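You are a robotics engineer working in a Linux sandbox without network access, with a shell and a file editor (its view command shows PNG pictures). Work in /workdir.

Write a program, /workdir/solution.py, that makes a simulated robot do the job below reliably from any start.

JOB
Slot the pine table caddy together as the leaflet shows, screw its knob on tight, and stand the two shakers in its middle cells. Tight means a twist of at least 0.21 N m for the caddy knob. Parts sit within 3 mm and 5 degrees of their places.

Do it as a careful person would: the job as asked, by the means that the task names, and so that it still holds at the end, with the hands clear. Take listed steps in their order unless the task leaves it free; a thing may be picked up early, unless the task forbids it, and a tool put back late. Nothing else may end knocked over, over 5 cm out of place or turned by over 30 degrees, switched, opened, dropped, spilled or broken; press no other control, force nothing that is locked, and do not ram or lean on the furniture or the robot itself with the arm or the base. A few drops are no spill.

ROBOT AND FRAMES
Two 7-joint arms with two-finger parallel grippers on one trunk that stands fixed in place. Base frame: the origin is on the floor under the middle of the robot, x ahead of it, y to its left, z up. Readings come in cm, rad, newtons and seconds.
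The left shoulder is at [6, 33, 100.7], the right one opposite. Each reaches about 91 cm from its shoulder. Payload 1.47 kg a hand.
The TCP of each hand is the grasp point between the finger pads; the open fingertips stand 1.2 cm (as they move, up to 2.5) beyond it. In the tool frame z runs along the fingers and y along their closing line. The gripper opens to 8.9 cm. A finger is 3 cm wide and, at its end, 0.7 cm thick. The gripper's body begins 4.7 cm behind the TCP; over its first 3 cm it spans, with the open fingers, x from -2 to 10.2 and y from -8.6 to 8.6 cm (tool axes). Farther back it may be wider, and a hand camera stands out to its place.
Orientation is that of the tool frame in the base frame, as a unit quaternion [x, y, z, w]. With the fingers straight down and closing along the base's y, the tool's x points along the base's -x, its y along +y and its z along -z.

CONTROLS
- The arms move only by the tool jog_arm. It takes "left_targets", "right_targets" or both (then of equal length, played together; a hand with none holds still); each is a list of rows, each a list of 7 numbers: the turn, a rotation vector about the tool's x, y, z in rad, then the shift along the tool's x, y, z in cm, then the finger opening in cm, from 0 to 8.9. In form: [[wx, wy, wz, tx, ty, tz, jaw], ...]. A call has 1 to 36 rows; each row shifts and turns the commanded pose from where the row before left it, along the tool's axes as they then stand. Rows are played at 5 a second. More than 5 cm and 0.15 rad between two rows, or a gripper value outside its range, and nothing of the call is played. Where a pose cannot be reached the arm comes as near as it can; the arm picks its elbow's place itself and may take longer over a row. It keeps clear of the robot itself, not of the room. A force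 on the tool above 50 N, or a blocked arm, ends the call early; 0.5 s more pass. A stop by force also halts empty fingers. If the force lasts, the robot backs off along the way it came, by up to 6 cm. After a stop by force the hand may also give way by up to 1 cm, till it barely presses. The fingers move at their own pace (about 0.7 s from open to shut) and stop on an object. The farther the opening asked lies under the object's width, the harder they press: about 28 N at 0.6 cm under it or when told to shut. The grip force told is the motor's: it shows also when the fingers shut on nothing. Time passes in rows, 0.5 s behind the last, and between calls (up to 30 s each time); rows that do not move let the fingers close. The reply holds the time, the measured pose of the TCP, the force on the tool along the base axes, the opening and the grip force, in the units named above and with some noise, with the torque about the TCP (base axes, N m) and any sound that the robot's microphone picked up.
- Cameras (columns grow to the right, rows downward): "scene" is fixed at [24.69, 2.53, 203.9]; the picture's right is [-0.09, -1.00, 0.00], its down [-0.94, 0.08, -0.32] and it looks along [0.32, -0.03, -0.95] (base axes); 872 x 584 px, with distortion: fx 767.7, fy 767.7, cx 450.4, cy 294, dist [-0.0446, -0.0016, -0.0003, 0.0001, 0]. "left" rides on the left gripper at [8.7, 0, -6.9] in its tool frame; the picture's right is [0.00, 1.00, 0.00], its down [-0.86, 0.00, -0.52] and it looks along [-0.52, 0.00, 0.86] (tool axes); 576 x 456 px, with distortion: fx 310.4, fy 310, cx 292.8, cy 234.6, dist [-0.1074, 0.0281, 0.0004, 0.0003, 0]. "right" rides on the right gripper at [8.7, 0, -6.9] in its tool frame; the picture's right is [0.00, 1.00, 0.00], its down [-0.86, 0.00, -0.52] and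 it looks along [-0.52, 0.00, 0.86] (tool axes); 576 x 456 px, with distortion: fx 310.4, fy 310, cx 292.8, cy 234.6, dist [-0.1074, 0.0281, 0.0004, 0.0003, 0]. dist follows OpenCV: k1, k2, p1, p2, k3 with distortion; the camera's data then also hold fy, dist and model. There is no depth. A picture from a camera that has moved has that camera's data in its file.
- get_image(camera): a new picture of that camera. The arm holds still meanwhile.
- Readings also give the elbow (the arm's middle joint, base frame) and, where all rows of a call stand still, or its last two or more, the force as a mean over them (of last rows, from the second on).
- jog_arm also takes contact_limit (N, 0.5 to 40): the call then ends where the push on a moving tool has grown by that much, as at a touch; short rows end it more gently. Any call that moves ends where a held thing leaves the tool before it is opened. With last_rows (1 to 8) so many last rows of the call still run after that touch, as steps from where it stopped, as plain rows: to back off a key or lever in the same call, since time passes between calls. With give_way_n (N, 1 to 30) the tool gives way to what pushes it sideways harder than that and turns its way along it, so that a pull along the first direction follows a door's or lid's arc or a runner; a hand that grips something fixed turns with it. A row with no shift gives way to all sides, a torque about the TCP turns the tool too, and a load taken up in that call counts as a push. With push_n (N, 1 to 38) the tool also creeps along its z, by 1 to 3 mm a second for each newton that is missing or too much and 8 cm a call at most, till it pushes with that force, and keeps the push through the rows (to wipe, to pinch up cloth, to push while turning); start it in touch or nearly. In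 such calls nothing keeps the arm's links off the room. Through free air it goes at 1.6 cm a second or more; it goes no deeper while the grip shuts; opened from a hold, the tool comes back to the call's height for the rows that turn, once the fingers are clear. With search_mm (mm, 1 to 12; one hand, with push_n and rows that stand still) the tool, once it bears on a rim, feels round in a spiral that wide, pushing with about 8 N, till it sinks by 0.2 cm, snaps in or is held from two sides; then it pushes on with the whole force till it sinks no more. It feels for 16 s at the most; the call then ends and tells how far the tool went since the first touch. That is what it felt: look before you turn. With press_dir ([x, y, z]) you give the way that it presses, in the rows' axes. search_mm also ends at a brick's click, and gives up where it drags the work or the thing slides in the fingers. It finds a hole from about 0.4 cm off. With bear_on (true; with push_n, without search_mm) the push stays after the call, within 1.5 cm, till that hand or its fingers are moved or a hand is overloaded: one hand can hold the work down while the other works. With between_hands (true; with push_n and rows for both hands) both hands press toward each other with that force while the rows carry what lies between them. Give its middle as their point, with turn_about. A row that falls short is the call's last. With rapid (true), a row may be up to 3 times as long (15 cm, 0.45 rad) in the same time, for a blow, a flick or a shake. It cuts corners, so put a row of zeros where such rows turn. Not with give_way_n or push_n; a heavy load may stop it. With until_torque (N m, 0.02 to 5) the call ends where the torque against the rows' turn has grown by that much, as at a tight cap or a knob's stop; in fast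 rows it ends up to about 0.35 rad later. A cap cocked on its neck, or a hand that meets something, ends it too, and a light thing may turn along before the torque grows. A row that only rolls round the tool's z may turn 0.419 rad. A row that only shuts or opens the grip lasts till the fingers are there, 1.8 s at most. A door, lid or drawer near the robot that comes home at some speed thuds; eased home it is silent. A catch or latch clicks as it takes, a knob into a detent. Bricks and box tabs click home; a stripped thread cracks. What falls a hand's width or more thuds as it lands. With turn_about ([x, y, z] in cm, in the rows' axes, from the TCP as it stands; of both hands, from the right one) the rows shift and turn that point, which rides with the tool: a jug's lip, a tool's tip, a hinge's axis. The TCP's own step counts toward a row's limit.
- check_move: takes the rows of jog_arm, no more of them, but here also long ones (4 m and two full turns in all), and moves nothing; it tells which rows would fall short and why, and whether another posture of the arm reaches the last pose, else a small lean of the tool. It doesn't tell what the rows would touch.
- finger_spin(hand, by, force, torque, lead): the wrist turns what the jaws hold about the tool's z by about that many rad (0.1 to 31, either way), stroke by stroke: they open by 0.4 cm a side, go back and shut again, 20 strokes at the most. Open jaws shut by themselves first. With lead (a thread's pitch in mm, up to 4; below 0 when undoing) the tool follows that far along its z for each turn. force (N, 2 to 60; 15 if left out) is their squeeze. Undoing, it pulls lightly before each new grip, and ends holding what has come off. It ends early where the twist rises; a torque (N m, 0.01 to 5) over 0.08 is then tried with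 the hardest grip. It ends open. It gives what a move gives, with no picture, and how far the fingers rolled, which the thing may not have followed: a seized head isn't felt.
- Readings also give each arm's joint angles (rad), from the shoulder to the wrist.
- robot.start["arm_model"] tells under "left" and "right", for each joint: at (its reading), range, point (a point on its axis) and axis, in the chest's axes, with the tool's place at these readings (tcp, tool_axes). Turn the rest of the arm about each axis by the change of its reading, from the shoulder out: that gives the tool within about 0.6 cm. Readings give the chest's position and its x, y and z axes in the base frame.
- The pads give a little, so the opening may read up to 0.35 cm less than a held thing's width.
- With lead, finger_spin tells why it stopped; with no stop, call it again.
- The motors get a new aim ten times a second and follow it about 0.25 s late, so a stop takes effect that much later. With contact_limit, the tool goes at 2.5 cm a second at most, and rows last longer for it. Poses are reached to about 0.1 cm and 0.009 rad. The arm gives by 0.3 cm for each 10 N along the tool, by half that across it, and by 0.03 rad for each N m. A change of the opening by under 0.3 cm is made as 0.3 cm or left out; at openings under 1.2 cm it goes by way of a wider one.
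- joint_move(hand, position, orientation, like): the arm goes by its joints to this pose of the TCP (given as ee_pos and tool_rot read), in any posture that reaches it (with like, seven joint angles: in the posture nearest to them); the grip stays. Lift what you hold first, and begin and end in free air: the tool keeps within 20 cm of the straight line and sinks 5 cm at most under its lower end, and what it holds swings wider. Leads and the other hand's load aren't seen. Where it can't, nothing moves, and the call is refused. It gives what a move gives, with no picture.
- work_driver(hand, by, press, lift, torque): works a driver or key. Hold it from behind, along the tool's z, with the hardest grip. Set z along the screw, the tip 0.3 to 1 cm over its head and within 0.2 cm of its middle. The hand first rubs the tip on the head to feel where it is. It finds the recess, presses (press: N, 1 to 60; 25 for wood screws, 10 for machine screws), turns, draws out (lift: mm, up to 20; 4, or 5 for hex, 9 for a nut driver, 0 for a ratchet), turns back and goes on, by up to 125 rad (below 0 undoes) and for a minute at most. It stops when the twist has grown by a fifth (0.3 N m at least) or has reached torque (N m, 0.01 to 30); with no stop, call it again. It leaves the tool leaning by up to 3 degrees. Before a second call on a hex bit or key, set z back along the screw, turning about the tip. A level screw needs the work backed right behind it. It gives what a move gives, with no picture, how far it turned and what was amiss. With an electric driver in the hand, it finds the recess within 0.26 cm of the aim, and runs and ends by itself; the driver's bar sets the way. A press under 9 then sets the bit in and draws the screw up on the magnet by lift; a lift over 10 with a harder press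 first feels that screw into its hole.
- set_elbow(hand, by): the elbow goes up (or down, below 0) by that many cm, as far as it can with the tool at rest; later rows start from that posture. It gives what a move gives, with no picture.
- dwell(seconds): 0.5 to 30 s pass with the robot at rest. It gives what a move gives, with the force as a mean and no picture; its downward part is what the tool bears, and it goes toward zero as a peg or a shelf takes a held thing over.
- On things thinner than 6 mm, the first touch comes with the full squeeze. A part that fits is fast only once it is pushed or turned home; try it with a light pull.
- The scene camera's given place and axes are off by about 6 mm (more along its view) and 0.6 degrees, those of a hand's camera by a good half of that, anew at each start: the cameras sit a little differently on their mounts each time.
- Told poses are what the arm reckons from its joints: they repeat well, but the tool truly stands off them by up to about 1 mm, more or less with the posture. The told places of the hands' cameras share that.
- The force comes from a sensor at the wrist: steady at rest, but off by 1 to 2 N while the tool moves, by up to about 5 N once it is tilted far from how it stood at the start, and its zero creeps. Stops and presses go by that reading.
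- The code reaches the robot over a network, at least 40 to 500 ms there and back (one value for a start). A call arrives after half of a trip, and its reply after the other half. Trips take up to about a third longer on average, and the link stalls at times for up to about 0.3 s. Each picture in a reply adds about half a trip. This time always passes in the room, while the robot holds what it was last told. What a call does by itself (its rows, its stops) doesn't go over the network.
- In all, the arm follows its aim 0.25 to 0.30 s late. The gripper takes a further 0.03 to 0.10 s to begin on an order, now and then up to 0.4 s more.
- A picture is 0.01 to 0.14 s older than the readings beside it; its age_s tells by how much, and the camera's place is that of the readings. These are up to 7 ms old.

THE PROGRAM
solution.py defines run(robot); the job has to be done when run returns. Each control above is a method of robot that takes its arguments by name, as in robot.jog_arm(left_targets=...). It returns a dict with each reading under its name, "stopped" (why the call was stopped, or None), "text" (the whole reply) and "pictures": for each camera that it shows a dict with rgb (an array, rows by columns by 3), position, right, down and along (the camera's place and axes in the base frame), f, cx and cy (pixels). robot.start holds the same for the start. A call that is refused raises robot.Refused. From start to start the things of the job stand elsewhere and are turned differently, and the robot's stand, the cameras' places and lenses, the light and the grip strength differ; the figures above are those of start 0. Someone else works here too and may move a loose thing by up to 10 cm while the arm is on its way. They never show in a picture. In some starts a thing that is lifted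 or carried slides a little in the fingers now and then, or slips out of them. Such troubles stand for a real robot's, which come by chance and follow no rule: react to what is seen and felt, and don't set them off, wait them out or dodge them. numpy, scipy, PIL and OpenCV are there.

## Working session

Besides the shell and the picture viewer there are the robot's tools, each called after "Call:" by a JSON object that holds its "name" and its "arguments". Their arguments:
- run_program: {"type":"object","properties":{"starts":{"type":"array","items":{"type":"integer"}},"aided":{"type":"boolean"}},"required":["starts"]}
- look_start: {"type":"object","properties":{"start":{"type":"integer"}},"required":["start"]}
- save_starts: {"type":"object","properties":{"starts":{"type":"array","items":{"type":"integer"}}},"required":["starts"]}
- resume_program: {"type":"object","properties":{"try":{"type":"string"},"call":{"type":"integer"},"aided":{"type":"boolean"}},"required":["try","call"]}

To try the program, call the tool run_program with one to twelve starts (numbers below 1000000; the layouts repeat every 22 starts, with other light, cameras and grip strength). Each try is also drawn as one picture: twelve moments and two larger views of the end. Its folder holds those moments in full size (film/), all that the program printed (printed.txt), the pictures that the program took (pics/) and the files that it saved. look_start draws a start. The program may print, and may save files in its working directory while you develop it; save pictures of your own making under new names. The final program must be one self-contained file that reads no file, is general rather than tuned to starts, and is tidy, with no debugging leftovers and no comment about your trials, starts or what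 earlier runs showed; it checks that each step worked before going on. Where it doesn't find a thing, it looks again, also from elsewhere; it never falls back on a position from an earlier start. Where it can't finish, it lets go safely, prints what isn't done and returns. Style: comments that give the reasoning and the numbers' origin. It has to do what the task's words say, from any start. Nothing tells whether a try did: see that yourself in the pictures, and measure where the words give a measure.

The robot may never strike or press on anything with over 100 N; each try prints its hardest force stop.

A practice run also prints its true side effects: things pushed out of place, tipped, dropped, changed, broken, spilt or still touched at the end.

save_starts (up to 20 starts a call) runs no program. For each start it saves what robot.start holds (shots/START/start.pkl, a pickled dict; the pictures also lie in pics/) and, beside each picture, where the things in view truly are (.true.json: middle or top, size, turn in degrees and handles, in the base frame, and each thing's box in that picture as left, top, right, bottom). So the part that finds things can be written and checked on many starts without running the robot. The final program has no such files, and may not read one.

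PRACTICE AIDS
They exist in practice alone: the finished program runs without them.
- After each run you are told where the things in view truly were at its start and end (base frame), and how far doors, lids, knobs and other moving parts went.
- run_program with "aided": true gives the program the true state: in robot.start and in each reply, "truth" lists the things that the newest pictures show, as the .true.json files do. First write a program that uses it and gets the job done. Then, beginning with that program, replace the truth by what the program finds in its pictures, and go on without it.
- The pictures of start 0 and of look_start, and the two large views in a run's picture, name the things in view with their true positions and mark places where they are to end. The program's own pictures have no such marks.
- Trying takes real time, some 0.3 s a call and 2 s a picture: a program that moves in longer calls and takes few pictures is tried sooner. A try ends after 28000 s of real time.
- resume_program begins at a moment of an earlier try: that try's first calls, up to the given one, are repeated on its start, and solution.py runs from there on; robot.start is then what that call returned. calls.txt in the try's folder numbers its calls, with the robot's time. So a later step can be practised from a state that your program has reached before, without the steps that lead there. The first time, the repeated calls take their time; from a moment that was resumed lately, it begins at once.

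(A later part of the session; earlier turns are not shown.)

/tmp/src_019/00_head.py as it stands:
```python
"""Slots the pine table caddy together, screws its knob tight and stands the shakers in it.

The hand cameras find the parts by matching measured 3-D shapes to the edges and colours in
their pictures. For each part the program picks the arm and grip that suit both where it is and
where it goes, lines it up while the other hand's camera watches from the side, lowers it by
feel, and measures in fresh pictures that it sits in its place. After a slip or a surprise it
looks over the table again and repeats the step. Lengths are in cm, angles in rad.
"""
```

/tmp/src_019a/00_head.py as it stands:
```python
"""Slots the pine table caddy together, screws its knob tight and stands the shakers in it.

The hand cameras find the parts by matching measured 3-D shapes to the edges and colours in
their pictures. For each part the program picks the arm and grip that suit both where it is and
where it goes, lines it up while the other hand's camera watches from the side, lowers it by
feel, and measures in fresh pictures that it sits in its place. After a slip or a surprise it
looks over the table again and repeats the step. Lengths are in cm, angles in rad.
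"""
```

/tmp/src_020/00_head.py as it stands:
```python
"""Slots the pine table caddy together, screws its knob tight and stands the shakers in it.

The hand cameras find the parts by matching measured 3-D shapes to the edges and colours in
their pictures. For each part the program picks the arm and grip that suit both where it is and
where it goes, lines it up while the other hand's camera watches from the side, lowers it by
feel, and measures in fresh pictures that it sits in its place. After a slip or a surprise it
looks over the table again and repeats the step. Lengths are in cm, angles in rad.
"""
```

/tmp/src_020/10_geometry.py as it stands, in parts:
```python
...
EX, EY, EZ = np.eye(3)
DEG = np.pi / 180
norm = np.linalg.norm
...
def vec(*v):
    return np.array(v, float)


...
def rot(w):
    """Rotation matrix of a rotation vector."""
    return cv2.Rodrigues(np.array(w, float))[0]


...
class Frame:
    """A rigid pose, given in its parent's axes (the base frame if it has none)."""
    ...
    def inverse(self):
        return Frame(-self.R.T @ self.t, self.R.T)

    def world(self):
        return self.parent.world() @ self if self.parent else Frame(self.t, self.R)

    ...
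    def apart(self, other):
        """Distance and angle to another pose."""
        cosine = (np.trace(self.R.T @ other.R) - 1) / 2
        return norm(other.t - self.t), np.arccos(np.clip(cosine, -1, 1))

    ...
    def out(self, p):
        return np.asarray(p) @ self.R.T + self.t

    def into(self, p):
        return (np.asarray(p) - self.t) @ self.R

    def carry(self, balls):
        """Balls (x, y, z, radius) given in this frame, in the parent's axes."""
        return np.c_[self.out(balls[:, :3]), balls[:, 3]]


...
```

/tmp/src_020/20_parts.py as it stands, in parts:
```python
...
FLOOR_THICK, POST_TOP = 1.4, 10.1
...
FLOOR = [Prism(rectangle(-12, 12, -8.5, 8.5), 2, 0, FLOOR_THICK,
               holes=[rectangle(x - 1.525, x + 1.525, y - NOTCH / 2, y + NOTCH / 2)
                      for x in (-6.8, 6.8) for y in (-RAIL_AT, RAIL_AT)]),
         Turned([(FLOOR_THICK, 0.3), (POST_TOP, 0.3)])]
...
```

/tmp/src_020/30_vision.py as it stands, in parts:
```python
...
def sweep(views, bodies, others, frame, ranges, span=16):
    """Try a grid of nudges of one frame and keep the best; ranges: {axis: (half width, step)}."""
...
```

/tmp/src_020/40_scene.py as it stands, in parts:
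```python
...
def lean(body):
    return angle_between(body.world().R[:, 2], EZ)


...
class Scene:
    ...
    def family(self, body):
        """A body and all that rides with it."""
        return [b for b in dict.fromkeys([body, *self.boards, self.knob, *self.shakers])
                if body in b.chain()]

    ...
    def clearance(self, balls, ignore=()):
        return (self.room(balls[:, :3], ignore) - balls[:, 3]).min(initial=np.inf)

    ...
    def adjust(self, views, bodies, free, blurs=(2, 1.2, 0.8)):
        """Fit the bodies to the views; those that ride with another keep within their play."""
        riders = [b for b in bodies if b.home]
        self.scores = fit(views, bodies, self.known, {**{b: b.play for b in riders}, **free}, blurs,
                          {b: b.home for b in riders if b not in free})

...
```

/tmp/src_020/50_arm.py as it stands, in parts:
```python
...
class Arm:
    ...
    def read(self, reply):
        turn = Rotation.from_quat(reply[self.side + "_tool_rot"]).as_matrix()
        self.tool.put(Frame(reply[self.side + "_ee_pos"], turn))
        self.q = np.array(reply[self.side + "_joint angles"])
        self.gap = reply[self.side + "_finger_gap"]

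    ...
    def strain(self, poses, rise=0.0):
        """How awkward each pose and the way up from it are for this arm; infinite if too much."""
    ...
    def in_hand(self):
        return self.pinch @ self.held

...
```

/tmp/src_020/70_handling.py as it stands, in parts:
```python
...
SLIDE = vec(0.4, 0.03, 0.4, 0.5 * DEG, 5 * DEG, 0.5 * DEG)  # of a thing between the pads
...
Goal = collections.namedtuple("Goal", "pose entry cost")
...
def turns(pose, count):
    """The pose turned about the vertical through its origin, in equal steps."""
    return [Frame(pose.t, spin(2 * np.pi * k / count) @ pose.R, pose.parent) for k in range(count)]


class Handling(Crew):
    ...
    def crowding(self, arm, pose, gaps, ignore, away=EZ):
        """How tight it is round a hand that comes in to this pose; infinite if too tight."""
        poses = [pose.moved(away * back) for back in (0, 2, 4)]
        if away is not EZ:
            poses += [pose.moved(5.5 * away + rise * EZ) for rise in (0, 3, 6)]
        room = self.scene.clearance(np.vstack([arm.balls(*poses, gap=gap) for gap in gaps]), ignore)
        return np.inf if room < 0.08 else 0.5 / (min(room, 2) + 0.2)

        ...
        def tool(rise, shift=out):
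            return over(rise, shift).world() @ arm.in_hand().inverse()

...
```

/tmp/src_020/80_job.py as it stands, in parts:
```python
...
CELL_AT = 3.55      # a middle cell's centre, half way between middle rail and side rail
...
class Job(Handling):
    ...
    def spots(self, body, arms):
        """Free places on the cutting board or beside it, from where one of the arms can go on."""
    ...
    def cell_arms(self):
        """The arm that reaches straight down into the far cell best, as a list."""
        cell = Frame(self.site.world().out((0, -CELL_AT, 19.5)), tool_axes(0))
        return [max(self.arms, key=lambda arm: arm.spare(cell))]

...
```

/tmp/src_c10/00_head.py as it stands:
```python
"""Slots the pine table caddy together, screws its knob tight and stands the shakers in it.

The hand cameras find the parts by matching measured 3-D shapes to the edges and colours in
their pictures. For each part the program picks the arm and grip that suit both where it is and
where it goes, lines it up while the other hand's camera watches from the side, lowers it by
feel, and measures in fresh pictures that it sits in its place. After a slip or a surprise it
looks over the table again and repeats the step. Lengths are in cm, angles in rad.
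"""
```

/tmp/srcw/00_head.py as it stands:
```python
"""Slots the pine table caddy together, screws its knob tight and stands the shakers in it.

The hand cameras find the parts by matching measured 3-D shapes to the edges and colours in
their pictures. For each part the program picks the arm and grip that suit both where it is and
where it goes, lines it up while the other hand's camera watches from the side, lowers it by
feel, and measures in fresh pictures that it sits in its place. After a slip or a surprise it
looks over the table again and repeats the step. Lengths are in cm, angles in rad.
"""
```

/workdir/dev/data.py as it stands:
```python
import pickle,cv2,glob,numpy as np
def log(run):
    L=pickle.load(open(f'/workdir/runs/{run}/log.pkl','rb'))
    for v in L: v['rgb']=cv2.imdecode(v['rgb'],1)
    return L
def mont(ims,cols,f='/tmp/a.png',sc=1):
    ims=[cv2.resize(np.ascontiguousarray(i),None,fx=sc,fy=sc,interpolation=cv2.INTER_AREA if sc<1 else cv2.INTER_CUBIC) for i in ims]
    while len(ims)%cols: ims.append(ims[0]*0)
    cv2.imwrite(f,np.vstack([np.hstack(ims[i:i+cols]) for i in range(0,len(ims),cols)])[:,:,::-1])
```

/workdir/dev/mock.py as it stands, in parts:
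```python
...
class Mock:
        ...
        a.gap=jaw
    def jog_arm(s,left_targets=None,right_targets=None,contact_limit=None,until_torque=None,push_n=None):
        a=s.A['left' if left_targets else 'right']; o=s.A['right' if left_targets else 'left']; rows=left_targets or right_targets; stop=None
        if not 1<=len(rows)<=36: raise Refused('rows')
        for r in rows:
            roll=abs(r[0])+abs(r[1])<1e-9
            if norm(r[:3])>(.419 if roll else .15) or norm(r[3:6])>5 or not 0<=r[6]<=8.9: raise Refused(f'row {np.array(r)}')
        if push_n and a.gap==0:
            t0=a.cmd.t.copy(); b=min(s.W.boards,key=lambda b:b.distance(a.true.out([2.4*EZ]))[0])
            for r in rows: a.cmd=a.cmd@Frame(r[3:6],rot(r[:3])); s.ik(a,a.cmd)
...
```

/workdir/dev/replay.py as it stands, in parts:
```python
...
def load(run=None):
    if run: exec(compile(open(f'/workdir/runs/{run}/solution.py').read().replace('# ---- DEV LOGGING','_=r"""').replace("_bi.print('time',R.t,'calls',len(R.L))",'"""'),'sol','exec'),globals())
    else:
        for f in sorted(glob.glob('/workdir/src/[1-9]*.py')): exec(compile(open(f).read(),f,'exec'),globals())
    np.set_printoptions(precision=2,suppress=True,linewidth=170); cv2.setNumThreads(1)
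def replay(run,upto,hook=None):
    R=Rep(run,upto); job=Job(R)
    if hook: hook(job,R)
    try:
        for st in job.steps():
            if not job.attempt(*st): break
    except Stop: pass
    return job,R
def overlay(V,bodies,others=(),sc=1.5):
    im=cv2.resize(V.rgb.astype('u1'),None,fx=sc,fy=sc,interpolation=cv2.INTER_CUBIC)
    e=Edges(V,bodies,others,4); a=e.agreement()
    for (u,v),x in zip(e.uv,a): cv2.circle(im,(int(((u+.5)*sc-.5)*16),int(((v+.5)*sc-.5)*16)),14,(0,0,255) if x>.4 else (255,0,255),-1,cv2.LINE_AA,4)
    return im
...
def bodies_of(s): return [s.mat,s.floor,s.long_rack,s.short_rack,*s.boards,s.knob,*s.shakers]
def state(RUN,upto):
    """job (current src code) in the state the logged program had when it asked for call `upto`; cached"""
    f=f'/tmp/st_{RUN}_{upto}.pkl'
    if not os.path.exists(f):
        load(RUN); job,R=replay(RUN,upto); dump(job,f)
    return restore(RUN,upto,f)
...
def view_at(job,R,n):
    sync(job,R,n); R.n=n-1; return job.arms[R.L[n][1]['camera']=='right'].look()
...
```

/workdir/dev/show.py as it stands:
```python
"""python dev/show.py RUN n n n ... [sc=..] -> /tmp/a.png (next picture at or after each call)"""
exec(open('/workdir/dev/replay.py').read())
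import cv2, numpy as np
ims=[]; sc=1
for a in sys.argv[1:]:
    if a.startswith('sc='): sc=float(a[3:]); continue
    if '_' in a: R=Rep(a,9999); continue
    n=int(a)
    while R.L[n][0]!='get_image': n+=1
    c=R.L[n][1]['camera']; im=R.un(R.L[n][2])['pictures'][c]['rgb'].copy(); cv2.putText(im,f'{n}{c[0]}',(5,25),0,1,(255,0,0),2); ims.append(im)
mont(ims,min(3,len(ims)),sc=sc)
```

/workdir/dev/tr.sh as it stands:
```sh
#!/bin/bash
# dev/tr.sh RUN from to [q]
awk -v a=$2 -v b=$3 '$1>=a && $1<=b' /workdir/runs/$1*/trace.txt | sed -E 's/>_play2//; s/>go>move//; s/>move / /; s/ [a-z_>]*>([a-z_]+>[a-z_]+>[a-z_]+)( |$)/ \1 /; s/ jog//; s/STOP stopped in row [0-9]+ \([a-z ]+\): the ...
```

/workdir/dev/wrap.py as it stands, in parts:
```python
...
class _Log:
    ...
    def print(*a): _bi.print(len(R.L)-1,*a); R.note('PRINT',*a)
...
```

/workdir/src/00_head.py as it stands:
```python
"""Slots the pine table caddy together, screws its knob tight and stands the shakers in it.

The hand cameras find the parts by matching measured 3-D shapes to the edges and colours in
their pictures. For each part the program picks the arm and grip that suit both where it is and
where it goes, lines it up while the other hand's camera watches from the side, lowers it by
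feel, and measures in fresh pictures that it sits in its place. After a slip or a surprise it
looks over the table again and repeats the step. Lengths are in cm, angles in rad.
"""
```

View /tmp/a.png

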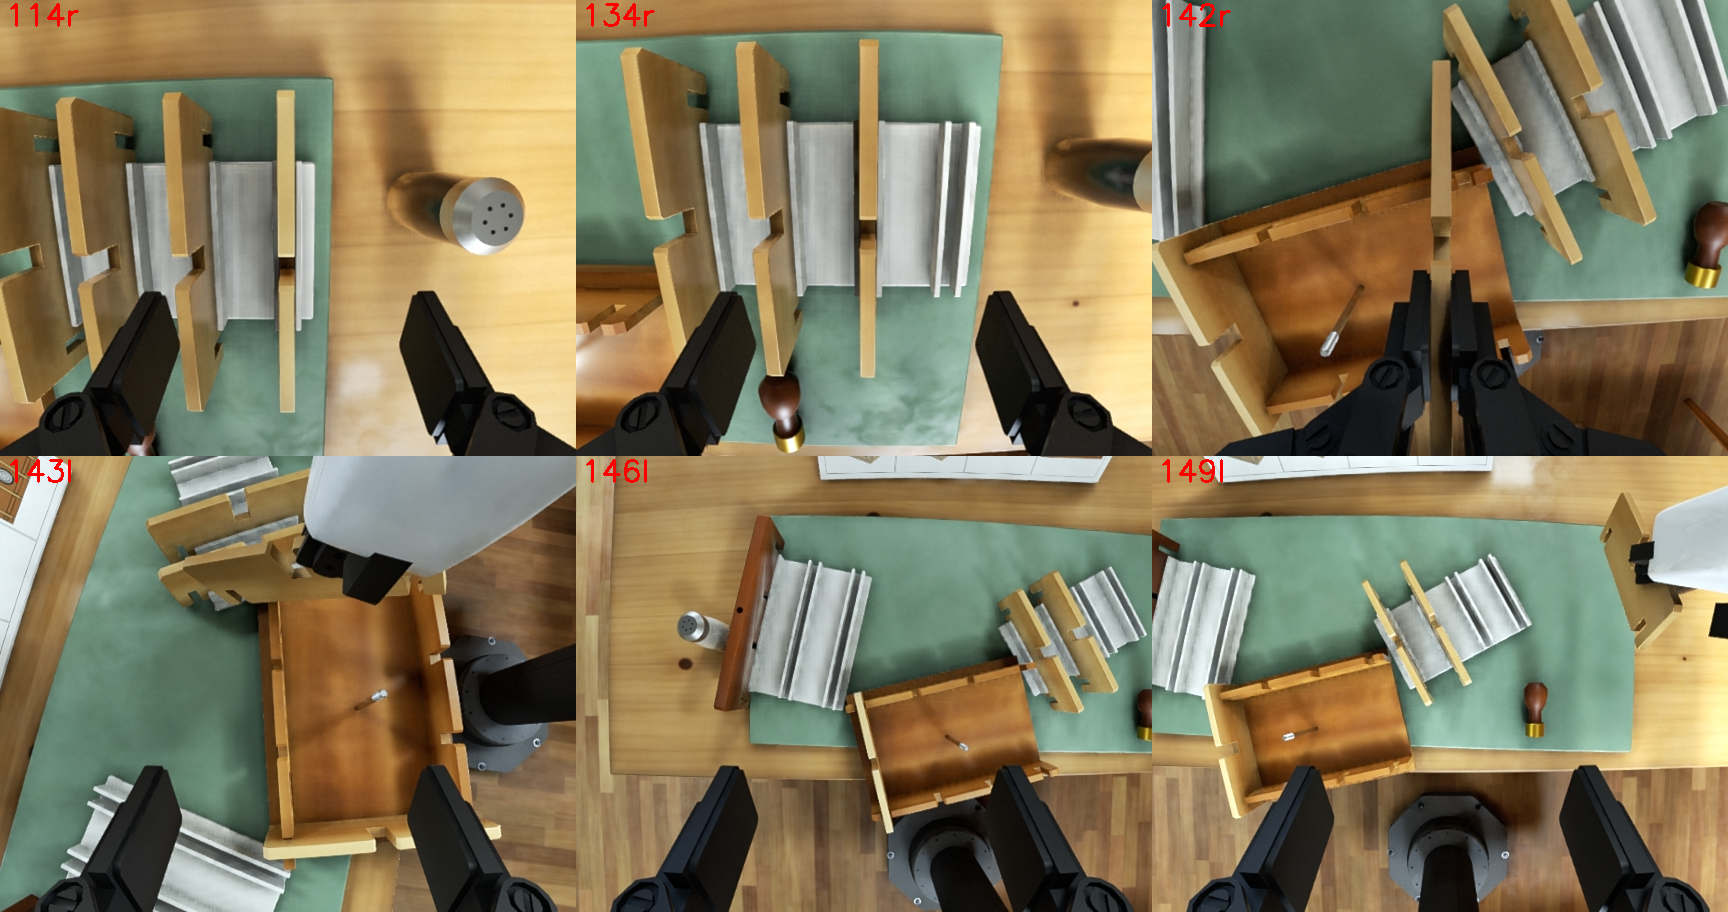

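```bash
cd /workdir; sed -n 60,120p dev/replay.py; cat > /tmp/t1.py <<'EOF'
exec(open('/workdir/dev/replay.py').read())
RUN='020_start83'
exec(compile(open('/workdir/src/00_head.py').read(),'h','exec'))
load()
job,R=replay(RUN,139)
arm=job.arms[1]; s=job.scene
print('held',arm.held.name,arm.held.world().t,arm.held.world().R, 'tool',arm.tool.t)
print([ (b.name,b.world().t) for b in s.boards], s.short_rack.t)
p=arm.tool.world()
for r in R.L[139][1]['right_targets']:
    p=p@Frame(r[3:6],rot(r[:3])); L=arm.load(p)
    print(p.t,'low %.1f'%L[:,2].min(),'clear %.1f'%s.clearance(L,s.family(arm.held)))
print(R.L[139][2]['text'])
print(R.L[138][2]['text'])
print(R.L[119][2]['text'])
EOF
python /tmp/t1.py
```

```text
def dump(job,f):
        B=bodies_of(job.scene); par=B+[a.pinch for a in job.arms]
        pickle.dump(([(b.world().t,b.world().R,par.index(b.parent) if b.parent else None,b.home and (b.home.t,b.home.R),b.play,b.tipped,b in job.scene.known) for b in B],[(a.mount.t,a.mount.R,a.pinch.t,a.pinch.R,a.held and B.index(a.held),a.jaw) for a in job.arms],job.site and (job.site.world().t,job.site.world().R)),open(f,'wb'))
def restore(RUN,upto,f):
    load(); R=Rep(RUN,99999); job=Job(R); R.n=upto-1; B=bodies_of(job.scene); par=B+[a.pinch for a in job.arms]; bs,arms,site=pickle.load(open(f,'rb')); sync(job,R,upto-1)
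    for a,(t,Rm,pt,pR,h,jaw) in zip(job.arms,arms): a.mount.put(Frame(t,Rm)); a.pinch.t,a.pinch.R=pt,pR; a.held=h and B[h]; a.jaw=a.jaw_sent=jaw; a.taken_at=a.tool.world()
    for b,(t,Rm,p,home,play,tip,kn) in zip(B,bs): b.put(Frame(t,Rm),None if p is None else par[p]); b.home=home and Frame(*home); b.play=play; b.tipped=tip
    job.scene.known=[b for b,x in zip(B,bs) if x[-1]]
    if site: job.site=Body('site',CADDY,*site)
    return job,R
def sync(job,R,n):
    while R.L[n][0]=='get_image' or isinstance(R.L[n][2],str): n-=1
    for a in job.arms: a.read(R.L[n][2])
def view_at(job,R,n):
    sync(job,R,n); R.n=n-1; return job.arms[R.L[n][1]['camera']=='right'].look()
def pics(R,a,b): return [(n,R.L[n][1]['camera'][0]) for n in range(a,min(b,len(R.L))) if R.L[n][0]=='get_image']
stop at 139 jog_arm
held cross board [ 74.65 -18.81  77.76] [[-1.   -0.04  0.  ]
 [ 0.04 -1.    0.  ]
 [ 0.    0.    1.  ]] tool [ 72.24 -18.71  83.18]
[('side rail', array([69.59,  7.72, 75.18])), ('side rail', array([55.98,  8.13, 75.18])), ('middle rail', array([71.28, 41.16, 75.2 ])), ('cross board', array([63.09, 18.12, 76.18])), ('cross board', array([ 74.65, -18.81,  77.76])), ('cross board', array([ 74.77, -13.59,  75.24])), ('cross board', array([74.98, -8.4 , 75.23]))] [ 74.68 -16.21  74.73]
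[ 72.24 -18.71  84.07] low 78.6 clear 1.8
[ 72.24 -18.71  85.85] low 80.4 clear 3.6
[ 72.24 -18.71  86.74] low 81.3 clear 4.4
[ 72.24 -18.71  87.18] low 81.8 clear 4.4
[ 71.92 -17.88  88.27] low 82.8 clear 3.9
[ 71.32 -16.36  90.55] low 85.1 clear 4.4
[ 70.43 -14.06  91.18] low 85.8 clear 4.5
[ 69.4  -11.44  91.18] low 85.8 clear 4.8
[68.38 -8.83 91.18] low 85.8 clear 4.5
[67.36 -6.21 91.18] low 85.8 clear 4.8
[66.34 -3.6  91.18] low 85.8 clear 5.0
[65.32 -0.98 91.18] low 85.8 clear 5.0
[64.3   1.64 91.18] low 85.8 clear 5.0
[63.51  3.67 92.76] low 87.3 clear 4.3
[62.83  5.4  94.8 ] low 89.4 clear 4.9
[61.85  7.91 95.18] low 89.8 clear 4.9
[60.92 10.31 94.73] low 89.3 clear 5.1
[60.63 11.03 93.56] low 88.1 clear 4.5
[60.49 11.39 92.98] low 87.6 clear 4.4
[60.49 11.39 92.98] low 87.6 clear 4.4
time: 296.9
left_ee_pos: [63.07, 31.8, 93.11]
left_tool_rot: [0.669, -0.661, 0.242, 0.24]
left_wrist_force: [-0.5, -0.6, 0.7]
left_torque: [0.11, -0.04, 0.05]
left_finger_gap: 8.83
left_gripper_force: 0.1
left_joint angles: [-0.37, 0.475, 0.175, 1.62, 0.632, 1.276, -2.026]
left_elbow: [23.08, 38.7, 124.42]
right_ee_pos: [60.48, 11.46, 93.07]
right_tool_rot: [0.991, -0.017, 0.13, 0.001]
right_wrist_force: [0.5, 0.3, -0.2]
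right_torque: [-0.06, 0.1, 0.01]
right_finger_gap: 0.8
right_gripper_force: 28.2
right_joint angles: [0.728, 0.719, 0.012, 1.18, -0.213, 1.061, 0.859]
right_elbow: [23.3, -17.5, 119.3]
right joints allow a turn about the tool's z of: [2.443, -4.189]
chest position: [-0.01, -0.01, 100.7]
chest axes: [[1.0, 0.0, 0.0], [0.0, 1.0, 0.0], [0.0, 0.0, 1.0]]
time: 291.9
left_ee_pos: [63.07, 31.8, 93.11]
left_tool_rot: [0.669, -0.661, 0.242, 0.24]
left_wrist_force: [-0.5, -0.6, 0.6]
left_torque: [0.11, -0.04, 0.04]
left_finger_gap: 8.83
left_gripper_force: 0.1
left_joint angles: [-0.37, 0.475, 0.175, 1.62, 0.632, 1.276, -2.026]
left_elbow: [23.08, 38.7, 124.42]
right_ee_pos: [72.24, -18.71, 83.18]
right_tool_rot: [0.991, -0.019, 0.132, 0.004]
right_wrist_force: [0.7, 0.4, -0.6]
right_torque: [-0.06, 0.11, 0.0]
right_finger_gap: 0.8
right_gripper_force: 28.3
right_joint angles: [0.246, 0.679, -0.023, 1.557, -0.096, 0.653, 0.339]
right_elbow: [27.8, -27.6, 120.21]
right joints allow a turn about the tool's z of: [3.316, -3.84]
chest position: [-0.01, -0.01, 100.7]
chest axes: [[1.0, 0.0, 0.0], [0.0, 1.0, 0.0], [0.0, 0.0, 1.0]]
time: 260.3
left_ee_pos: [50.1, 48.89, 100.83]
left_tool_rot: [0.977, 0.169, 0.128, -0.024]
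left_wrist_force: [-0.8, 0.3, 0.4]
left_torque: [-0.06, -0.09, -0.01]
left_finger_gap: 8.83
left_gripper_force: 0.0
left_joint angles: [-0.532, -0.218, 0.176, 2.231, 0.049, 0.866, -0.04]
left_elbow: [5.39, 31.61, 130.39]
right_ee_pos: [62.05, 18.21, 91.19]
right_tool_rot: [0.984, -0.02, 0.177, -0.006]
right_wrist_force: [0.6, 0.4, -0.4]
right_torque: [-0.04, 0.09, -0.01]
right_finger_gap: 0.8
right_gripper_force: 27.7
right_joint angles: [0.829, 0.981, -0.045, 0.813, -0.239, 1.108, 0.93]
right_elbow: [24.59, -13.12, 112.7]
right joints allow a turn about the tool's z of: [2.269, -4.189]
chest position: [-0.01, -0.01, 100.7]
chest axes: [[1.0, 0.0, 0.0], [0.0, 1.0, 0.0], [0.0, 0.0, 1.0]]
```

```bash
cd /workdir; cat > /tmp/t1.py <<'EOF'
exec(open('/workdir/dev/replay.py').read())
RUN='020_start83'
exec(compile(open('/workdir/src/00_head.py').read(),'h','exec'))
job,R=state(RUN,142)
arm=job.arms[1]; s=job.scene
V=[view_at(job,R,n) for n in (142,143)]
b=arm.held; s.known=[s.mat,b]
p0=b.world(); print('believed',p0.t,p0.R[:,0])
t0,R0=arm.pinch.t.copy(),arm.pinch.R.copy(); res=[]
for sl in range(-40,41,8):
  for dz in (0,1.5,3):
    arm.pinch.t,arm.pinch.R=t0+vec(0,0,dz),R0@rot(EY*sl*DEG)
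    sweep(V,[b],[],arm.pinch,{0:(1.5,.15),2:(1,.15),4:(6*DEG,DEG)},24); s.adjust(V,[b],{arm.pinch:SLIDE})
    res.append((s.scores[b][0],arm.pinch.t.copy(),arm.pinch.R.copy()))
sc,arm.pinch.t,arm.pinch.R=max(res,key=lambda r:r[0])
print(sc,b.world().t,b.world().R[:,0],'low',arm.load()[:,2].min(),'was',p0.t[2], 'pinch',arm.pinch.t-t0)
mont([overlay(v,[b]) for v in V],2)
EOF
python /tmp/t1.py
```

```text
INJECT [9]
stop at 142 get_image
believed [62.91 11.26 84.85] [-1.    0.03  0.  ]
0.6825189504599002 [60.94 11.29 82.92] [-0.89  0.03  0.46] low 79.00005386731132 was 84.84797398848048 pinch [-0.14  0.    1.41]
```

View /tmp/a.png

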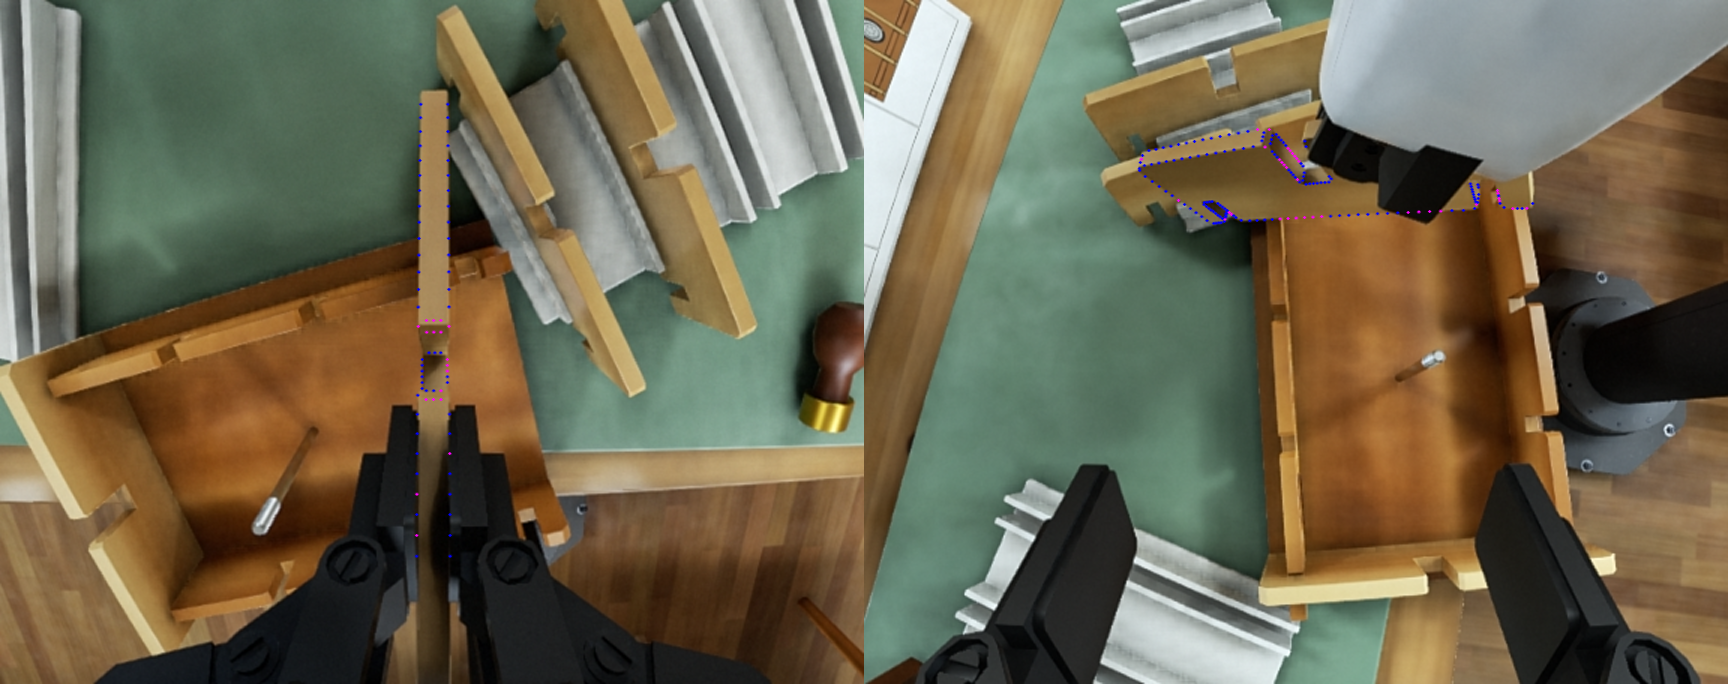

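```bash
cd /workdir
cat > dev/slides.py <<'EOF'
exec(open('/workdir/dev/replay.py').read())
import io,contextlib
RUN=sys.argv[1]; load(RUN); out=sys.stdout
h0=Arm.hold; s0=Handling.sight_held; ST={}
def hold(a,body,point):
    h0(a,body,point); ST[a]=(a.in_hand(),a.tool.world(),a.robot.n,body.world().into(point)-body.pivot)
Arm.hold=hold
def sight(j,a,views):
    sc=s0(j,a,views)
    if a in ST:
        ih,tool,n,off=ST[a]; was=a.tool@ih; now=a.held.world(); b=a.held
        low=lambda p:(p.carry(b.balls)@vec(0,0,1,-1)).min()
        d,ang=np.linalg.norm(now.out(b.pivot)-was.out(b.pivot)),was.apart(now)[1]/DEG
        if d>0.35 or ang>3 and b.shapes is not FLOOR: print(RUN,n,a.robot.n,b.name,'off',off,'shift',now.out(b.pivot)-was.out(b.pivot),'ang %.0f low %.1f sc %.2f'%(ang,low(now)-low(was),sc),file=out,flush=True); del ST[a]
    return sc
Handling.sight_held=sight
with contextlib.redirect_stdout(io.StringIO()): replay(RUN,9999)
EOF
(ls runs | grep -E '^0(19|20)_' | xargs -P 2 -I{} sh -c "timeout 900 python dev/slides.py {} >> /tmp/slides.txt 2>>/tmp/slides.err" &) ; dev/tr.sh 020_start81 196 230; python dev/show.py 020_start81 205 208 211 215 219 223 sc=0.8
```

```text
196 t388 l fit_in>take>travel  p 68.5 28.7 87.0 g 8.8 
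197 t388 pic l take>look>look 
198 t390 l fit_in>take>close_on  p 68.4 28.8 87.0 g 3.7 
199 t394 l fit_in>take>close_on c6 p 68.5 28.7 81.7 g 3.7 
200 t395 l take>close_on>set_jaw  p 68.5 28.7 81.7 g 1.4 
201 t397 l place_board>fit_in>take  p 68.5 28.8 84.2 g 1.4 
202 t400 l place_board>fit_in>travel  p 64.9 10.2 93.2 g 2.5 
203 t402 dwe r place_board>fit_in>travel  p 49.8 -48.9 100.6 g 8.8 
204 t404 l place_board>fit_in>travel  p 64.8 10.1 93.2 g 0.0 
204 t404 PRINT slot in the middle rail: the middle rail slipped out of the fingers
205 t406 l _attempt>let_go_of_all  p 64.9 10.1 98.7 g 1.4 
206 t407 l _attempt>let_go_of_all>set_jaw  p 64.9 10.1 98.7 g 8.8 
207 t410 l take_stock>overview>travel  p 55.9 12.6 107.3 g 8.8 
208 t410 pic l take_stock>overview>look 
209 t413 r take_stock>overview>travel  p 56.8 -28.2 107.2 g 8.8 
210 t413 pic r take_stock>overview>look 
211 t416 l locate>overview>travel  p 49.9 9.9 97.1 g 8.8 
212 t416 pic l locate>overview>look 
213 t418 l locate>overview>travel  p 62.9 10.2 97.2 g 8.8 
214 t418 pic l locate>overview>look 
215 t430 l locate>overview>travel  p 62.1 2.7 97.2 g 8.8 
216 t430 pic l locate>overview>look 
217 t433 r locate>overview>travel  p 53.5 -15.3 97.2 g 8.8 
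218 t433 pic r locate>overview>look 
219 t438 l locate>look_at>travel  p 53.2 18.7 88.3 g 8.8 
220 t438 pic l take_stock>locate>look 
221 t441 l locate>overview>travel  p 56.3 35.6 102.2 g 8.8 
222 t441 pic l locate>overview>look 
223 t444 r locate>overview>travel  p 58.4 -50.3 102.0 g 8.8 
224 t444 pic r locate>overview>look 
225 t449 l locate>overview>travel  p 52.0 7.5 97.3 g 8.8 
226 t449 pic l locate>overview>look 
227 t452 r locate>overview>travel  p 67.7 -28.0 97.2 g 8.8 
228 t452 pic r locate>overview>look 
228 t452 PRINT slot in the middle rail: the knob is nowhere to be seen
229 t464 l take_stock>overview>travel  p 55.9 12.6 107.2 g 8.8 
230 t464 pic l take_stock>overview>look 
```

View /tmp/a.png

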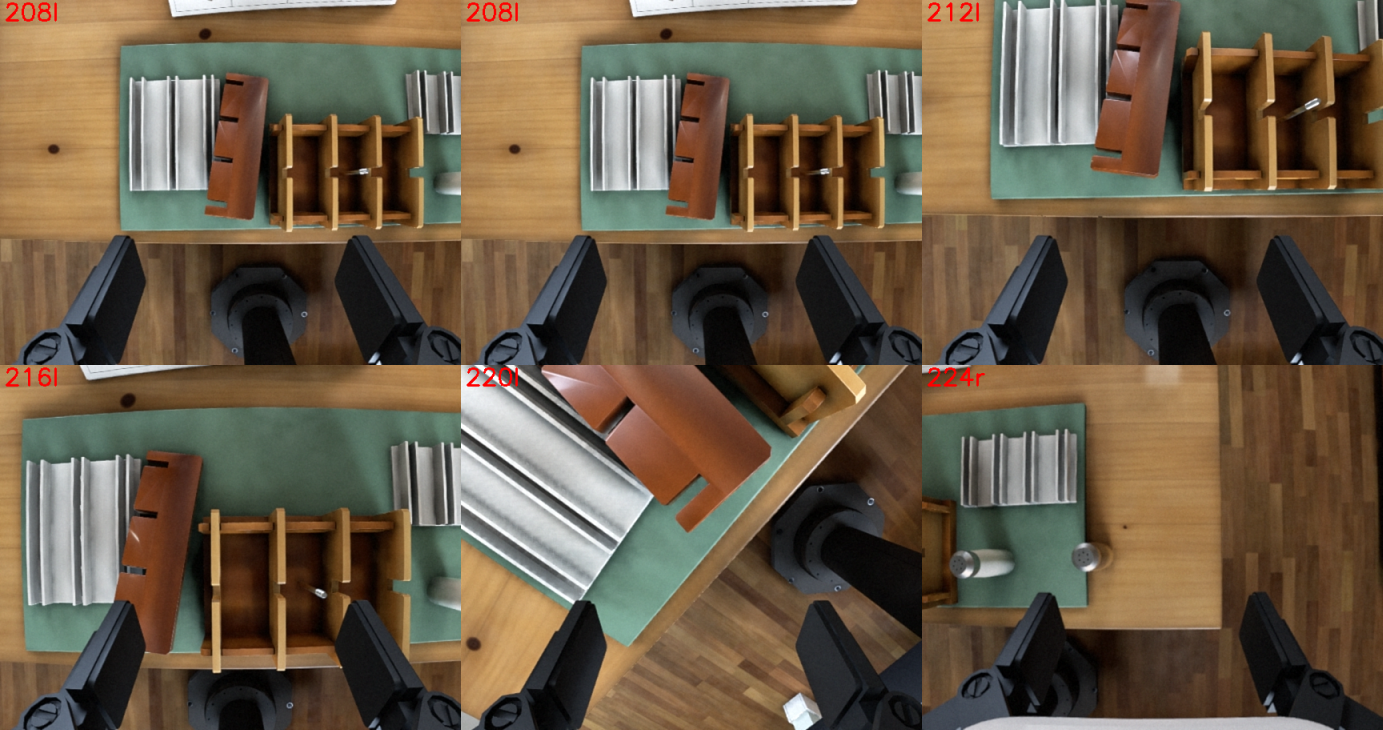

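```bash
cd /workdir; dev/tr.sh 020_start89 392 426; dev/tr.sh 020_start85 178 193; python dev/show.py 020_start89 397 400 403 020_start85 183 186 189 sc=0.8
```

```text
392 t906 l tighten_knob>let_go_of_all>set_jaw  p 63.3 6.2 94.6 g 8.8 
393 t908 r _attempt>tighten_knob>let_go_of_all  p 53.2 -3.9 87.1 g 2.2 
394 t910 r tighten_knob>let_go_of_all>set_jaw  p 53.2 -3.9 87.1 g 8.8 
395 t910 pic l sight_caddy>look>look 
396 t910 pic r sight_caddy>look>look 
396 t910 == screw the knob tight True
397 t923 l take>withdraw>travel  p 50.0 49.0 100.6 g 8.8 
398 t925 r take>travel>swing_over  p 53.2 -3.9 100.6 g 8.8 
399 t929 joi r travel>swing_over>swing_to  p 63.1 -14.9 100.5 g 8.8 
400 t931 r fit_in>take>travel  p 63.1 -14.8 89.9 g 8.8 
401 t931 pic r take>look>look 
402 t933 r fit_in>take>close_on  p 63.1 -14.8 89.9 g 5.8 
403 t936 r fit_in>take>close_on c6 p 63.1 -14.8 84.8 g 5.8 
404 t938 r take>close_on>set_jaw  p 63.1 -14.8 84.8 g 3.4 
405 t939 r bring>fit_in>take  p 63.1 -14.9 87.3 g 3.4 
405 t939 PRINT stand shaker 1 in its cell: there is no way to put the shaker aside
406 t942 r overview>withdraw>travel  p 63.1 -14.8 97.6 g 3.4 
407 t945 l take_stock>overview>travel  p 56.6 20.5 107.5 g 8.8 
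408 t945 pic l take_stock>overview>look 
409 t951 l take_stock>overview>travel  p 56.7 5.5 107.3 g 8.8 
410 t951 pic l take_stock>overview>look 
411 t957 l locate>overview>travel  p 62.7 10.6 97.4 g 8.8 
412 t957 pic l locate>overview>look 
413 t961 l locate>overview>travel  p 53.7 5.5 97.4 g 8.8 
414 t961 pic l locate>overview>look 
415 t966 l locate>look_at>travel  p 42.8 9.4 88.4 g 8.8 
416 t966 pic l take_stock>locate>look 
417 t970 l locate>overview>travel  p 57.4 43.6 102.3 g 8.8 
418 t970 pic l locate>overview>look 
419 t980 l locate>overview>travel  p 52.7 15.4 97.3 g 8.8 
420 t980 pic l locate>overview>look 
421 t985 l locate>overview>travel  p 67.7 5.6 97.4 g 8.8 
422 t985 pic l locate>overview>look 
422 t985 PRINT stand shaker 1 in its cell: there is no free way for the left hand
423 t1000 l take_stock>overview>travel  p 56.6 20.5 107.4 g 8.8 
424 t1000 pic l take_stock>overview>look 
425 t1006 l take_stock>overview>travel  p 56.7 5.5 107.3 g 8.8 
426 t1006 pic l take_stock>overview>look 
426 t1006 PRINT stand shaker 1 in its cell: there is no way to put the shaker aside
178 t371 r place_board>fit_in>travel  p 63.1 -2.1 93.9 g 2.0 
179 t373 dwe r place_board>fit_in>travel  p 63.1 -2.1 93.9 g 2.0 
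180 t375 r place_board>fit_in>travel  p 63.1 -2.1 93.9 g 0.0 
180 t375 PRINT slot in cross board 4: the cross board slipped out of the fingers
181 t377 r _attempt>let_go_of_all  p 63.1 -2.0 99.4 g 1.4 
182 t379 r _attempt>let_go_of_all>set_jaw  p 63.1 -2.0 99.4 g 8.8 
183 t383 l take_stock>overview>travel  p 56.0 28.0 107.4 g 8.8 
184 t383 pic l take_stock>overview>look 
185 t386 r take_stock>overview>travel  p 56.0 -13.0 107.3 g 8.8 
186 t386 pic r take_stock>overview>look 
187 t389 r locate>overview>travel  p 48.2 -2.0 97.4 g 8.8 
188 t389 pic r locate>overview>look 
189 t392 r locate>overview>travel  p 61.2 -2.1 97.4 g 8.8 
190 t392 pic r locate>overview>look 
190 t392 PRINT slot in cross board 4: there is no way to put the shaker aside
191 t392 pic l take_stock>overview>look 
192 t410 r take_stock>overview>travel  p 56.0 -13.0 107.3 g 8.8 
193 t410 pic r take_stock>overview>look 
193 t410 PRINT slot in cross board 4: there is no way to put the shaker aside
```

View /tmp/a.png

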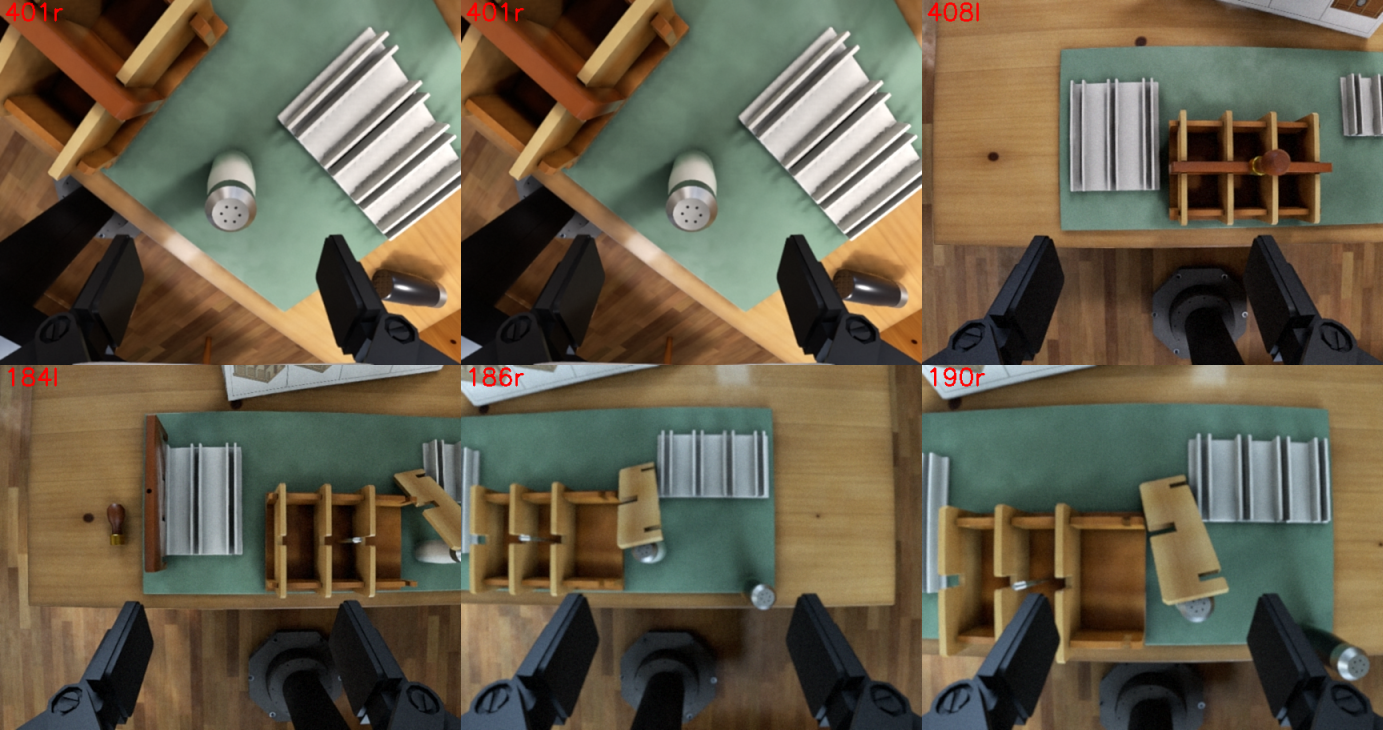

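```bash
cd /workdir; cat > /tmp/t1.py <<'EOF'
exec(open('/workdir/dev/replay.py').read())
RUN='020_start89'
exec(compile(open('/workdir/src/00_head.py').read(),'h','exec'))
job,R=state(RUN,406)
arm=job.arms[1]; s=job.scene
for b in bodies_of(s): print(b.name,b.world().t,'lean %.0f'%(lean(b)/DEG),b in s.known,b.parent and getattr(b.parent,'name','pinch'))
print(arm.in_hand().t,arm.in_hand().R,arm.gap,arm.tool.R)
seat=Frame((0,-CELL_AT,FLOOR_THICK),parent=s.floor); goals=[Goal(p,7.2,0) for p in turns(seat,36)]
poses=[g.pose.world()@arm.in_hand().inverse() for g in goals]
print(arm.strain(poses,8.2)); print([round(job.crowding(arm,p,(arm.gap,arm.gap+1.2),[arm.held]),1) for p in poses])
EOF
python /tmp/t1.py; cat /tmp/slides.txt /tmp/slides.err
```

```text
INJECT [8, 9]
slot in the middle rail: the middle rail slipped out of the fingers
slot in the middle rail: the middle rail is nowhere to be seen
slot in the middle rail: the middle rail is nowhere to be seen
put the knob on the post: the knob slipped out of the fingers
stand shaker 1 in its cell: there is no way to put the shaker aside
stop at 406 jog_arm
cutting board [69.73  1.64 74.84] lean 0 True None
caddy floor [63.49  6.05 74.92] lean 0 True None
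long rack [69.51 27.63 74.76] lean 0 True None
short rack [ 75.41 -23.66  74.79] lean 0 True None
side rail [70.3   6.08 75.32] lean 0 True caddy floor
side rail [56.68  6.07 75.32] lean 0 True caddy floor
middle rail [63.46  6.06 76.32] lean 0 True caddy floor
cross board [63.51 16.25 76.31] lean 0 True caddy floor
cross board [63.47  9.44 76.32] lean 0 True caddy floor
cross board [63.45  2.66 76.31] lean 0 True caddy floor
cross board [63.44 -4.15 76.3 ] lean 1 True caddy floor
knob [63.49  6.03 83.51] lean 0 True caddy floor
shaker [ 66.   -38.79  75.62] lean 93 True None
shaker [ 63.22 -14.69  77.41] lean 0 True pinch
[-1.15 -0.    9.85] [[ 0.7   0.7   0.14]
 [ 0.71 -0.71  0.  ]
 [ 0.1   0.1  -0.99]] 3.48 [[ 0.7   0.71  0.09]
 [ 0.7  -0.71  0.1 ]
 [ 0.14 -0.01 -0.99]]
[inf inf inf inf inf inf inf inf inf inf inf inf inf inf inf inf inf inf inf inf inf inf inf inf inf inf inf inf inf inf inf inf inf inf inf inf]
[inf, inf, np.float64(1.0), np.float64(0.6), np.float64(0.4), np.float64(0.4), np.float64(0.5), np.float64(1.0), inf, inf, inf, inf, inf, inf, inf, inf, inf, inf, inf, inf, inf, np.float64(1.3), np.float64(1.0), np.float64(0.9), np.float64(1.3), inf, inf, inf, inf, inf, inf, inf, inf, inf, inf, inf]
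019_start66 298 304 shaker off [-0.02 -0.01  3.7 ] shift [-0.05 -0.04 -0.12] ang 4 low -0.1 sc 0.72
019_start66 327 341 shaker off [-0.    0.01  3.7 ] shift [0.05 0.04 0.2 ] ang 6 low 0.2 sc 0.57
019_start67 295 300 shaker off [0.04 0.02 3.7 ] shift [-0.01  0.   -0.03] ang 3 low -0.0 sc 0.77
019_start68 71 80 side rail off [0.21 0.01 1.02] shift [-0.03  0.31 -0.77] ang 1 low -0.8 sc 0.52
019_start67 323 327 shaker off [ 0.   -0.04  1.19] shift [-0.16  1.52  1.01] ang 31 low 1.5 sc 0.48
019_start68 161 166 cross board off [-2.29  0.02  1.22] shift [-0.17 -0.05 -1.25] ang 1 low -1.4 sc 0.43
019_start68 230 238 knob off [-0.   -0.05  2.2 ] shift [-0.06  0.12 -0.14] ang 3 low -0.1 sc 0.63
019_start68 329 334 shaker off [0.  0.  3.7] shift [ 0.03 -0.01  0.04] ang 3 low 0.0 sc 0.64
019_start68 357 364 shaker off [0.01 0.01 3.7 ] shift [-0.12 -0.01 -0.08] ang 3 low -0.1 sc 0.75
019_start69 125 146 cross board off [-2.29  0.02  1.22] shift [ 0.02  0.05 -1.57] ang 6 low -2.4 sc 0.75
019_start69 161 166 cross board off [-2.29  0.05  1.22] shift [-0.07 -0.03 -0.37] ang 3 low -0.7 sc 0.77
019_start69 182 187 cross board off [0.21 0.01 1.22] shift [-0.07 -0.04 -0.7 ] ang 1 low -0.8 sc 0.78
019_start69 209 228 middle rail off [-0.4  -0.02  1.96] shift [ 0.   -0.07 -0.87] ang 3 low -0.4 sc 0.79
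019_start70 215 219 knob off [-0.    0.05  2.2 ] shift [-0.04 -0.05 -0.1 ] ang 7 low -0.1 sc 0.63
019_start70 336 341 shaker off [ 0.02 -0.03  3.7 ] shift [-0.03 -0.09 -0.01] ang 4 low -0.0 sc 0.64
019_start70 379 387 shaker off [ 0.02 -0.01  3.7 ] shift [-0.01 -0.05 -0.02] ang 3 low -0.0 sc 0.76
019_start69 375 381 shaker off [-0.01  0.03  3.7 ] shift [-0.11 -0.03 -0.19] ang 3 low -0.2 sc 0.76
019_start71 81 87 side rail off [0.21 0.06 1.02] shift [-0.04  0.41 -0.34] ang 1 low -0.4 sc 0.59
019_start72 199 207 knob off [-0.   -0.01  2.2 ] shift [-0.02  0.21 -0.12] ang 4 low -0.1 sc 0.64
```

```bash
cd /workdir; cat > /tmp/t1.py <<'EOF'
exec(open('/workdir/dev/replay.py').read())
RUN='020_start89'
exec(compile(open('/workdir/src/00_head.py').read(),'h','exec'))
job,R=state(RUN,406)
arm=job.arms[1]; s=job.scene
goals=job.spots(arm.held,job.cell_arms()); print(len(goals),job.cell_arms()[0].side)
poses=[g.pose.world()@arm.in_hand().inverse() for g in goals]
st=arm.strain(poses,2)
for i in range(0,len(goals),18): print(goals[i].pose.t,round(goals[i].cost,2),st[i:i+18].min())
EOF
python /tmp/t1.py
```

```text
126 left
[63.34 42.08 73.64] 1.11 inf
[60.34 42.05 73.64] 1.12 inf
[66.34 42.11 73.64] 1.12 inf
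[69.34 42.14 73.64] 1.12 inf
[72.34 42.17 73.64] 1.13 inf
[63.31 45.08 73.64] 1.44 inf
[60.31 45.05 73.64] 1.45 inf
```

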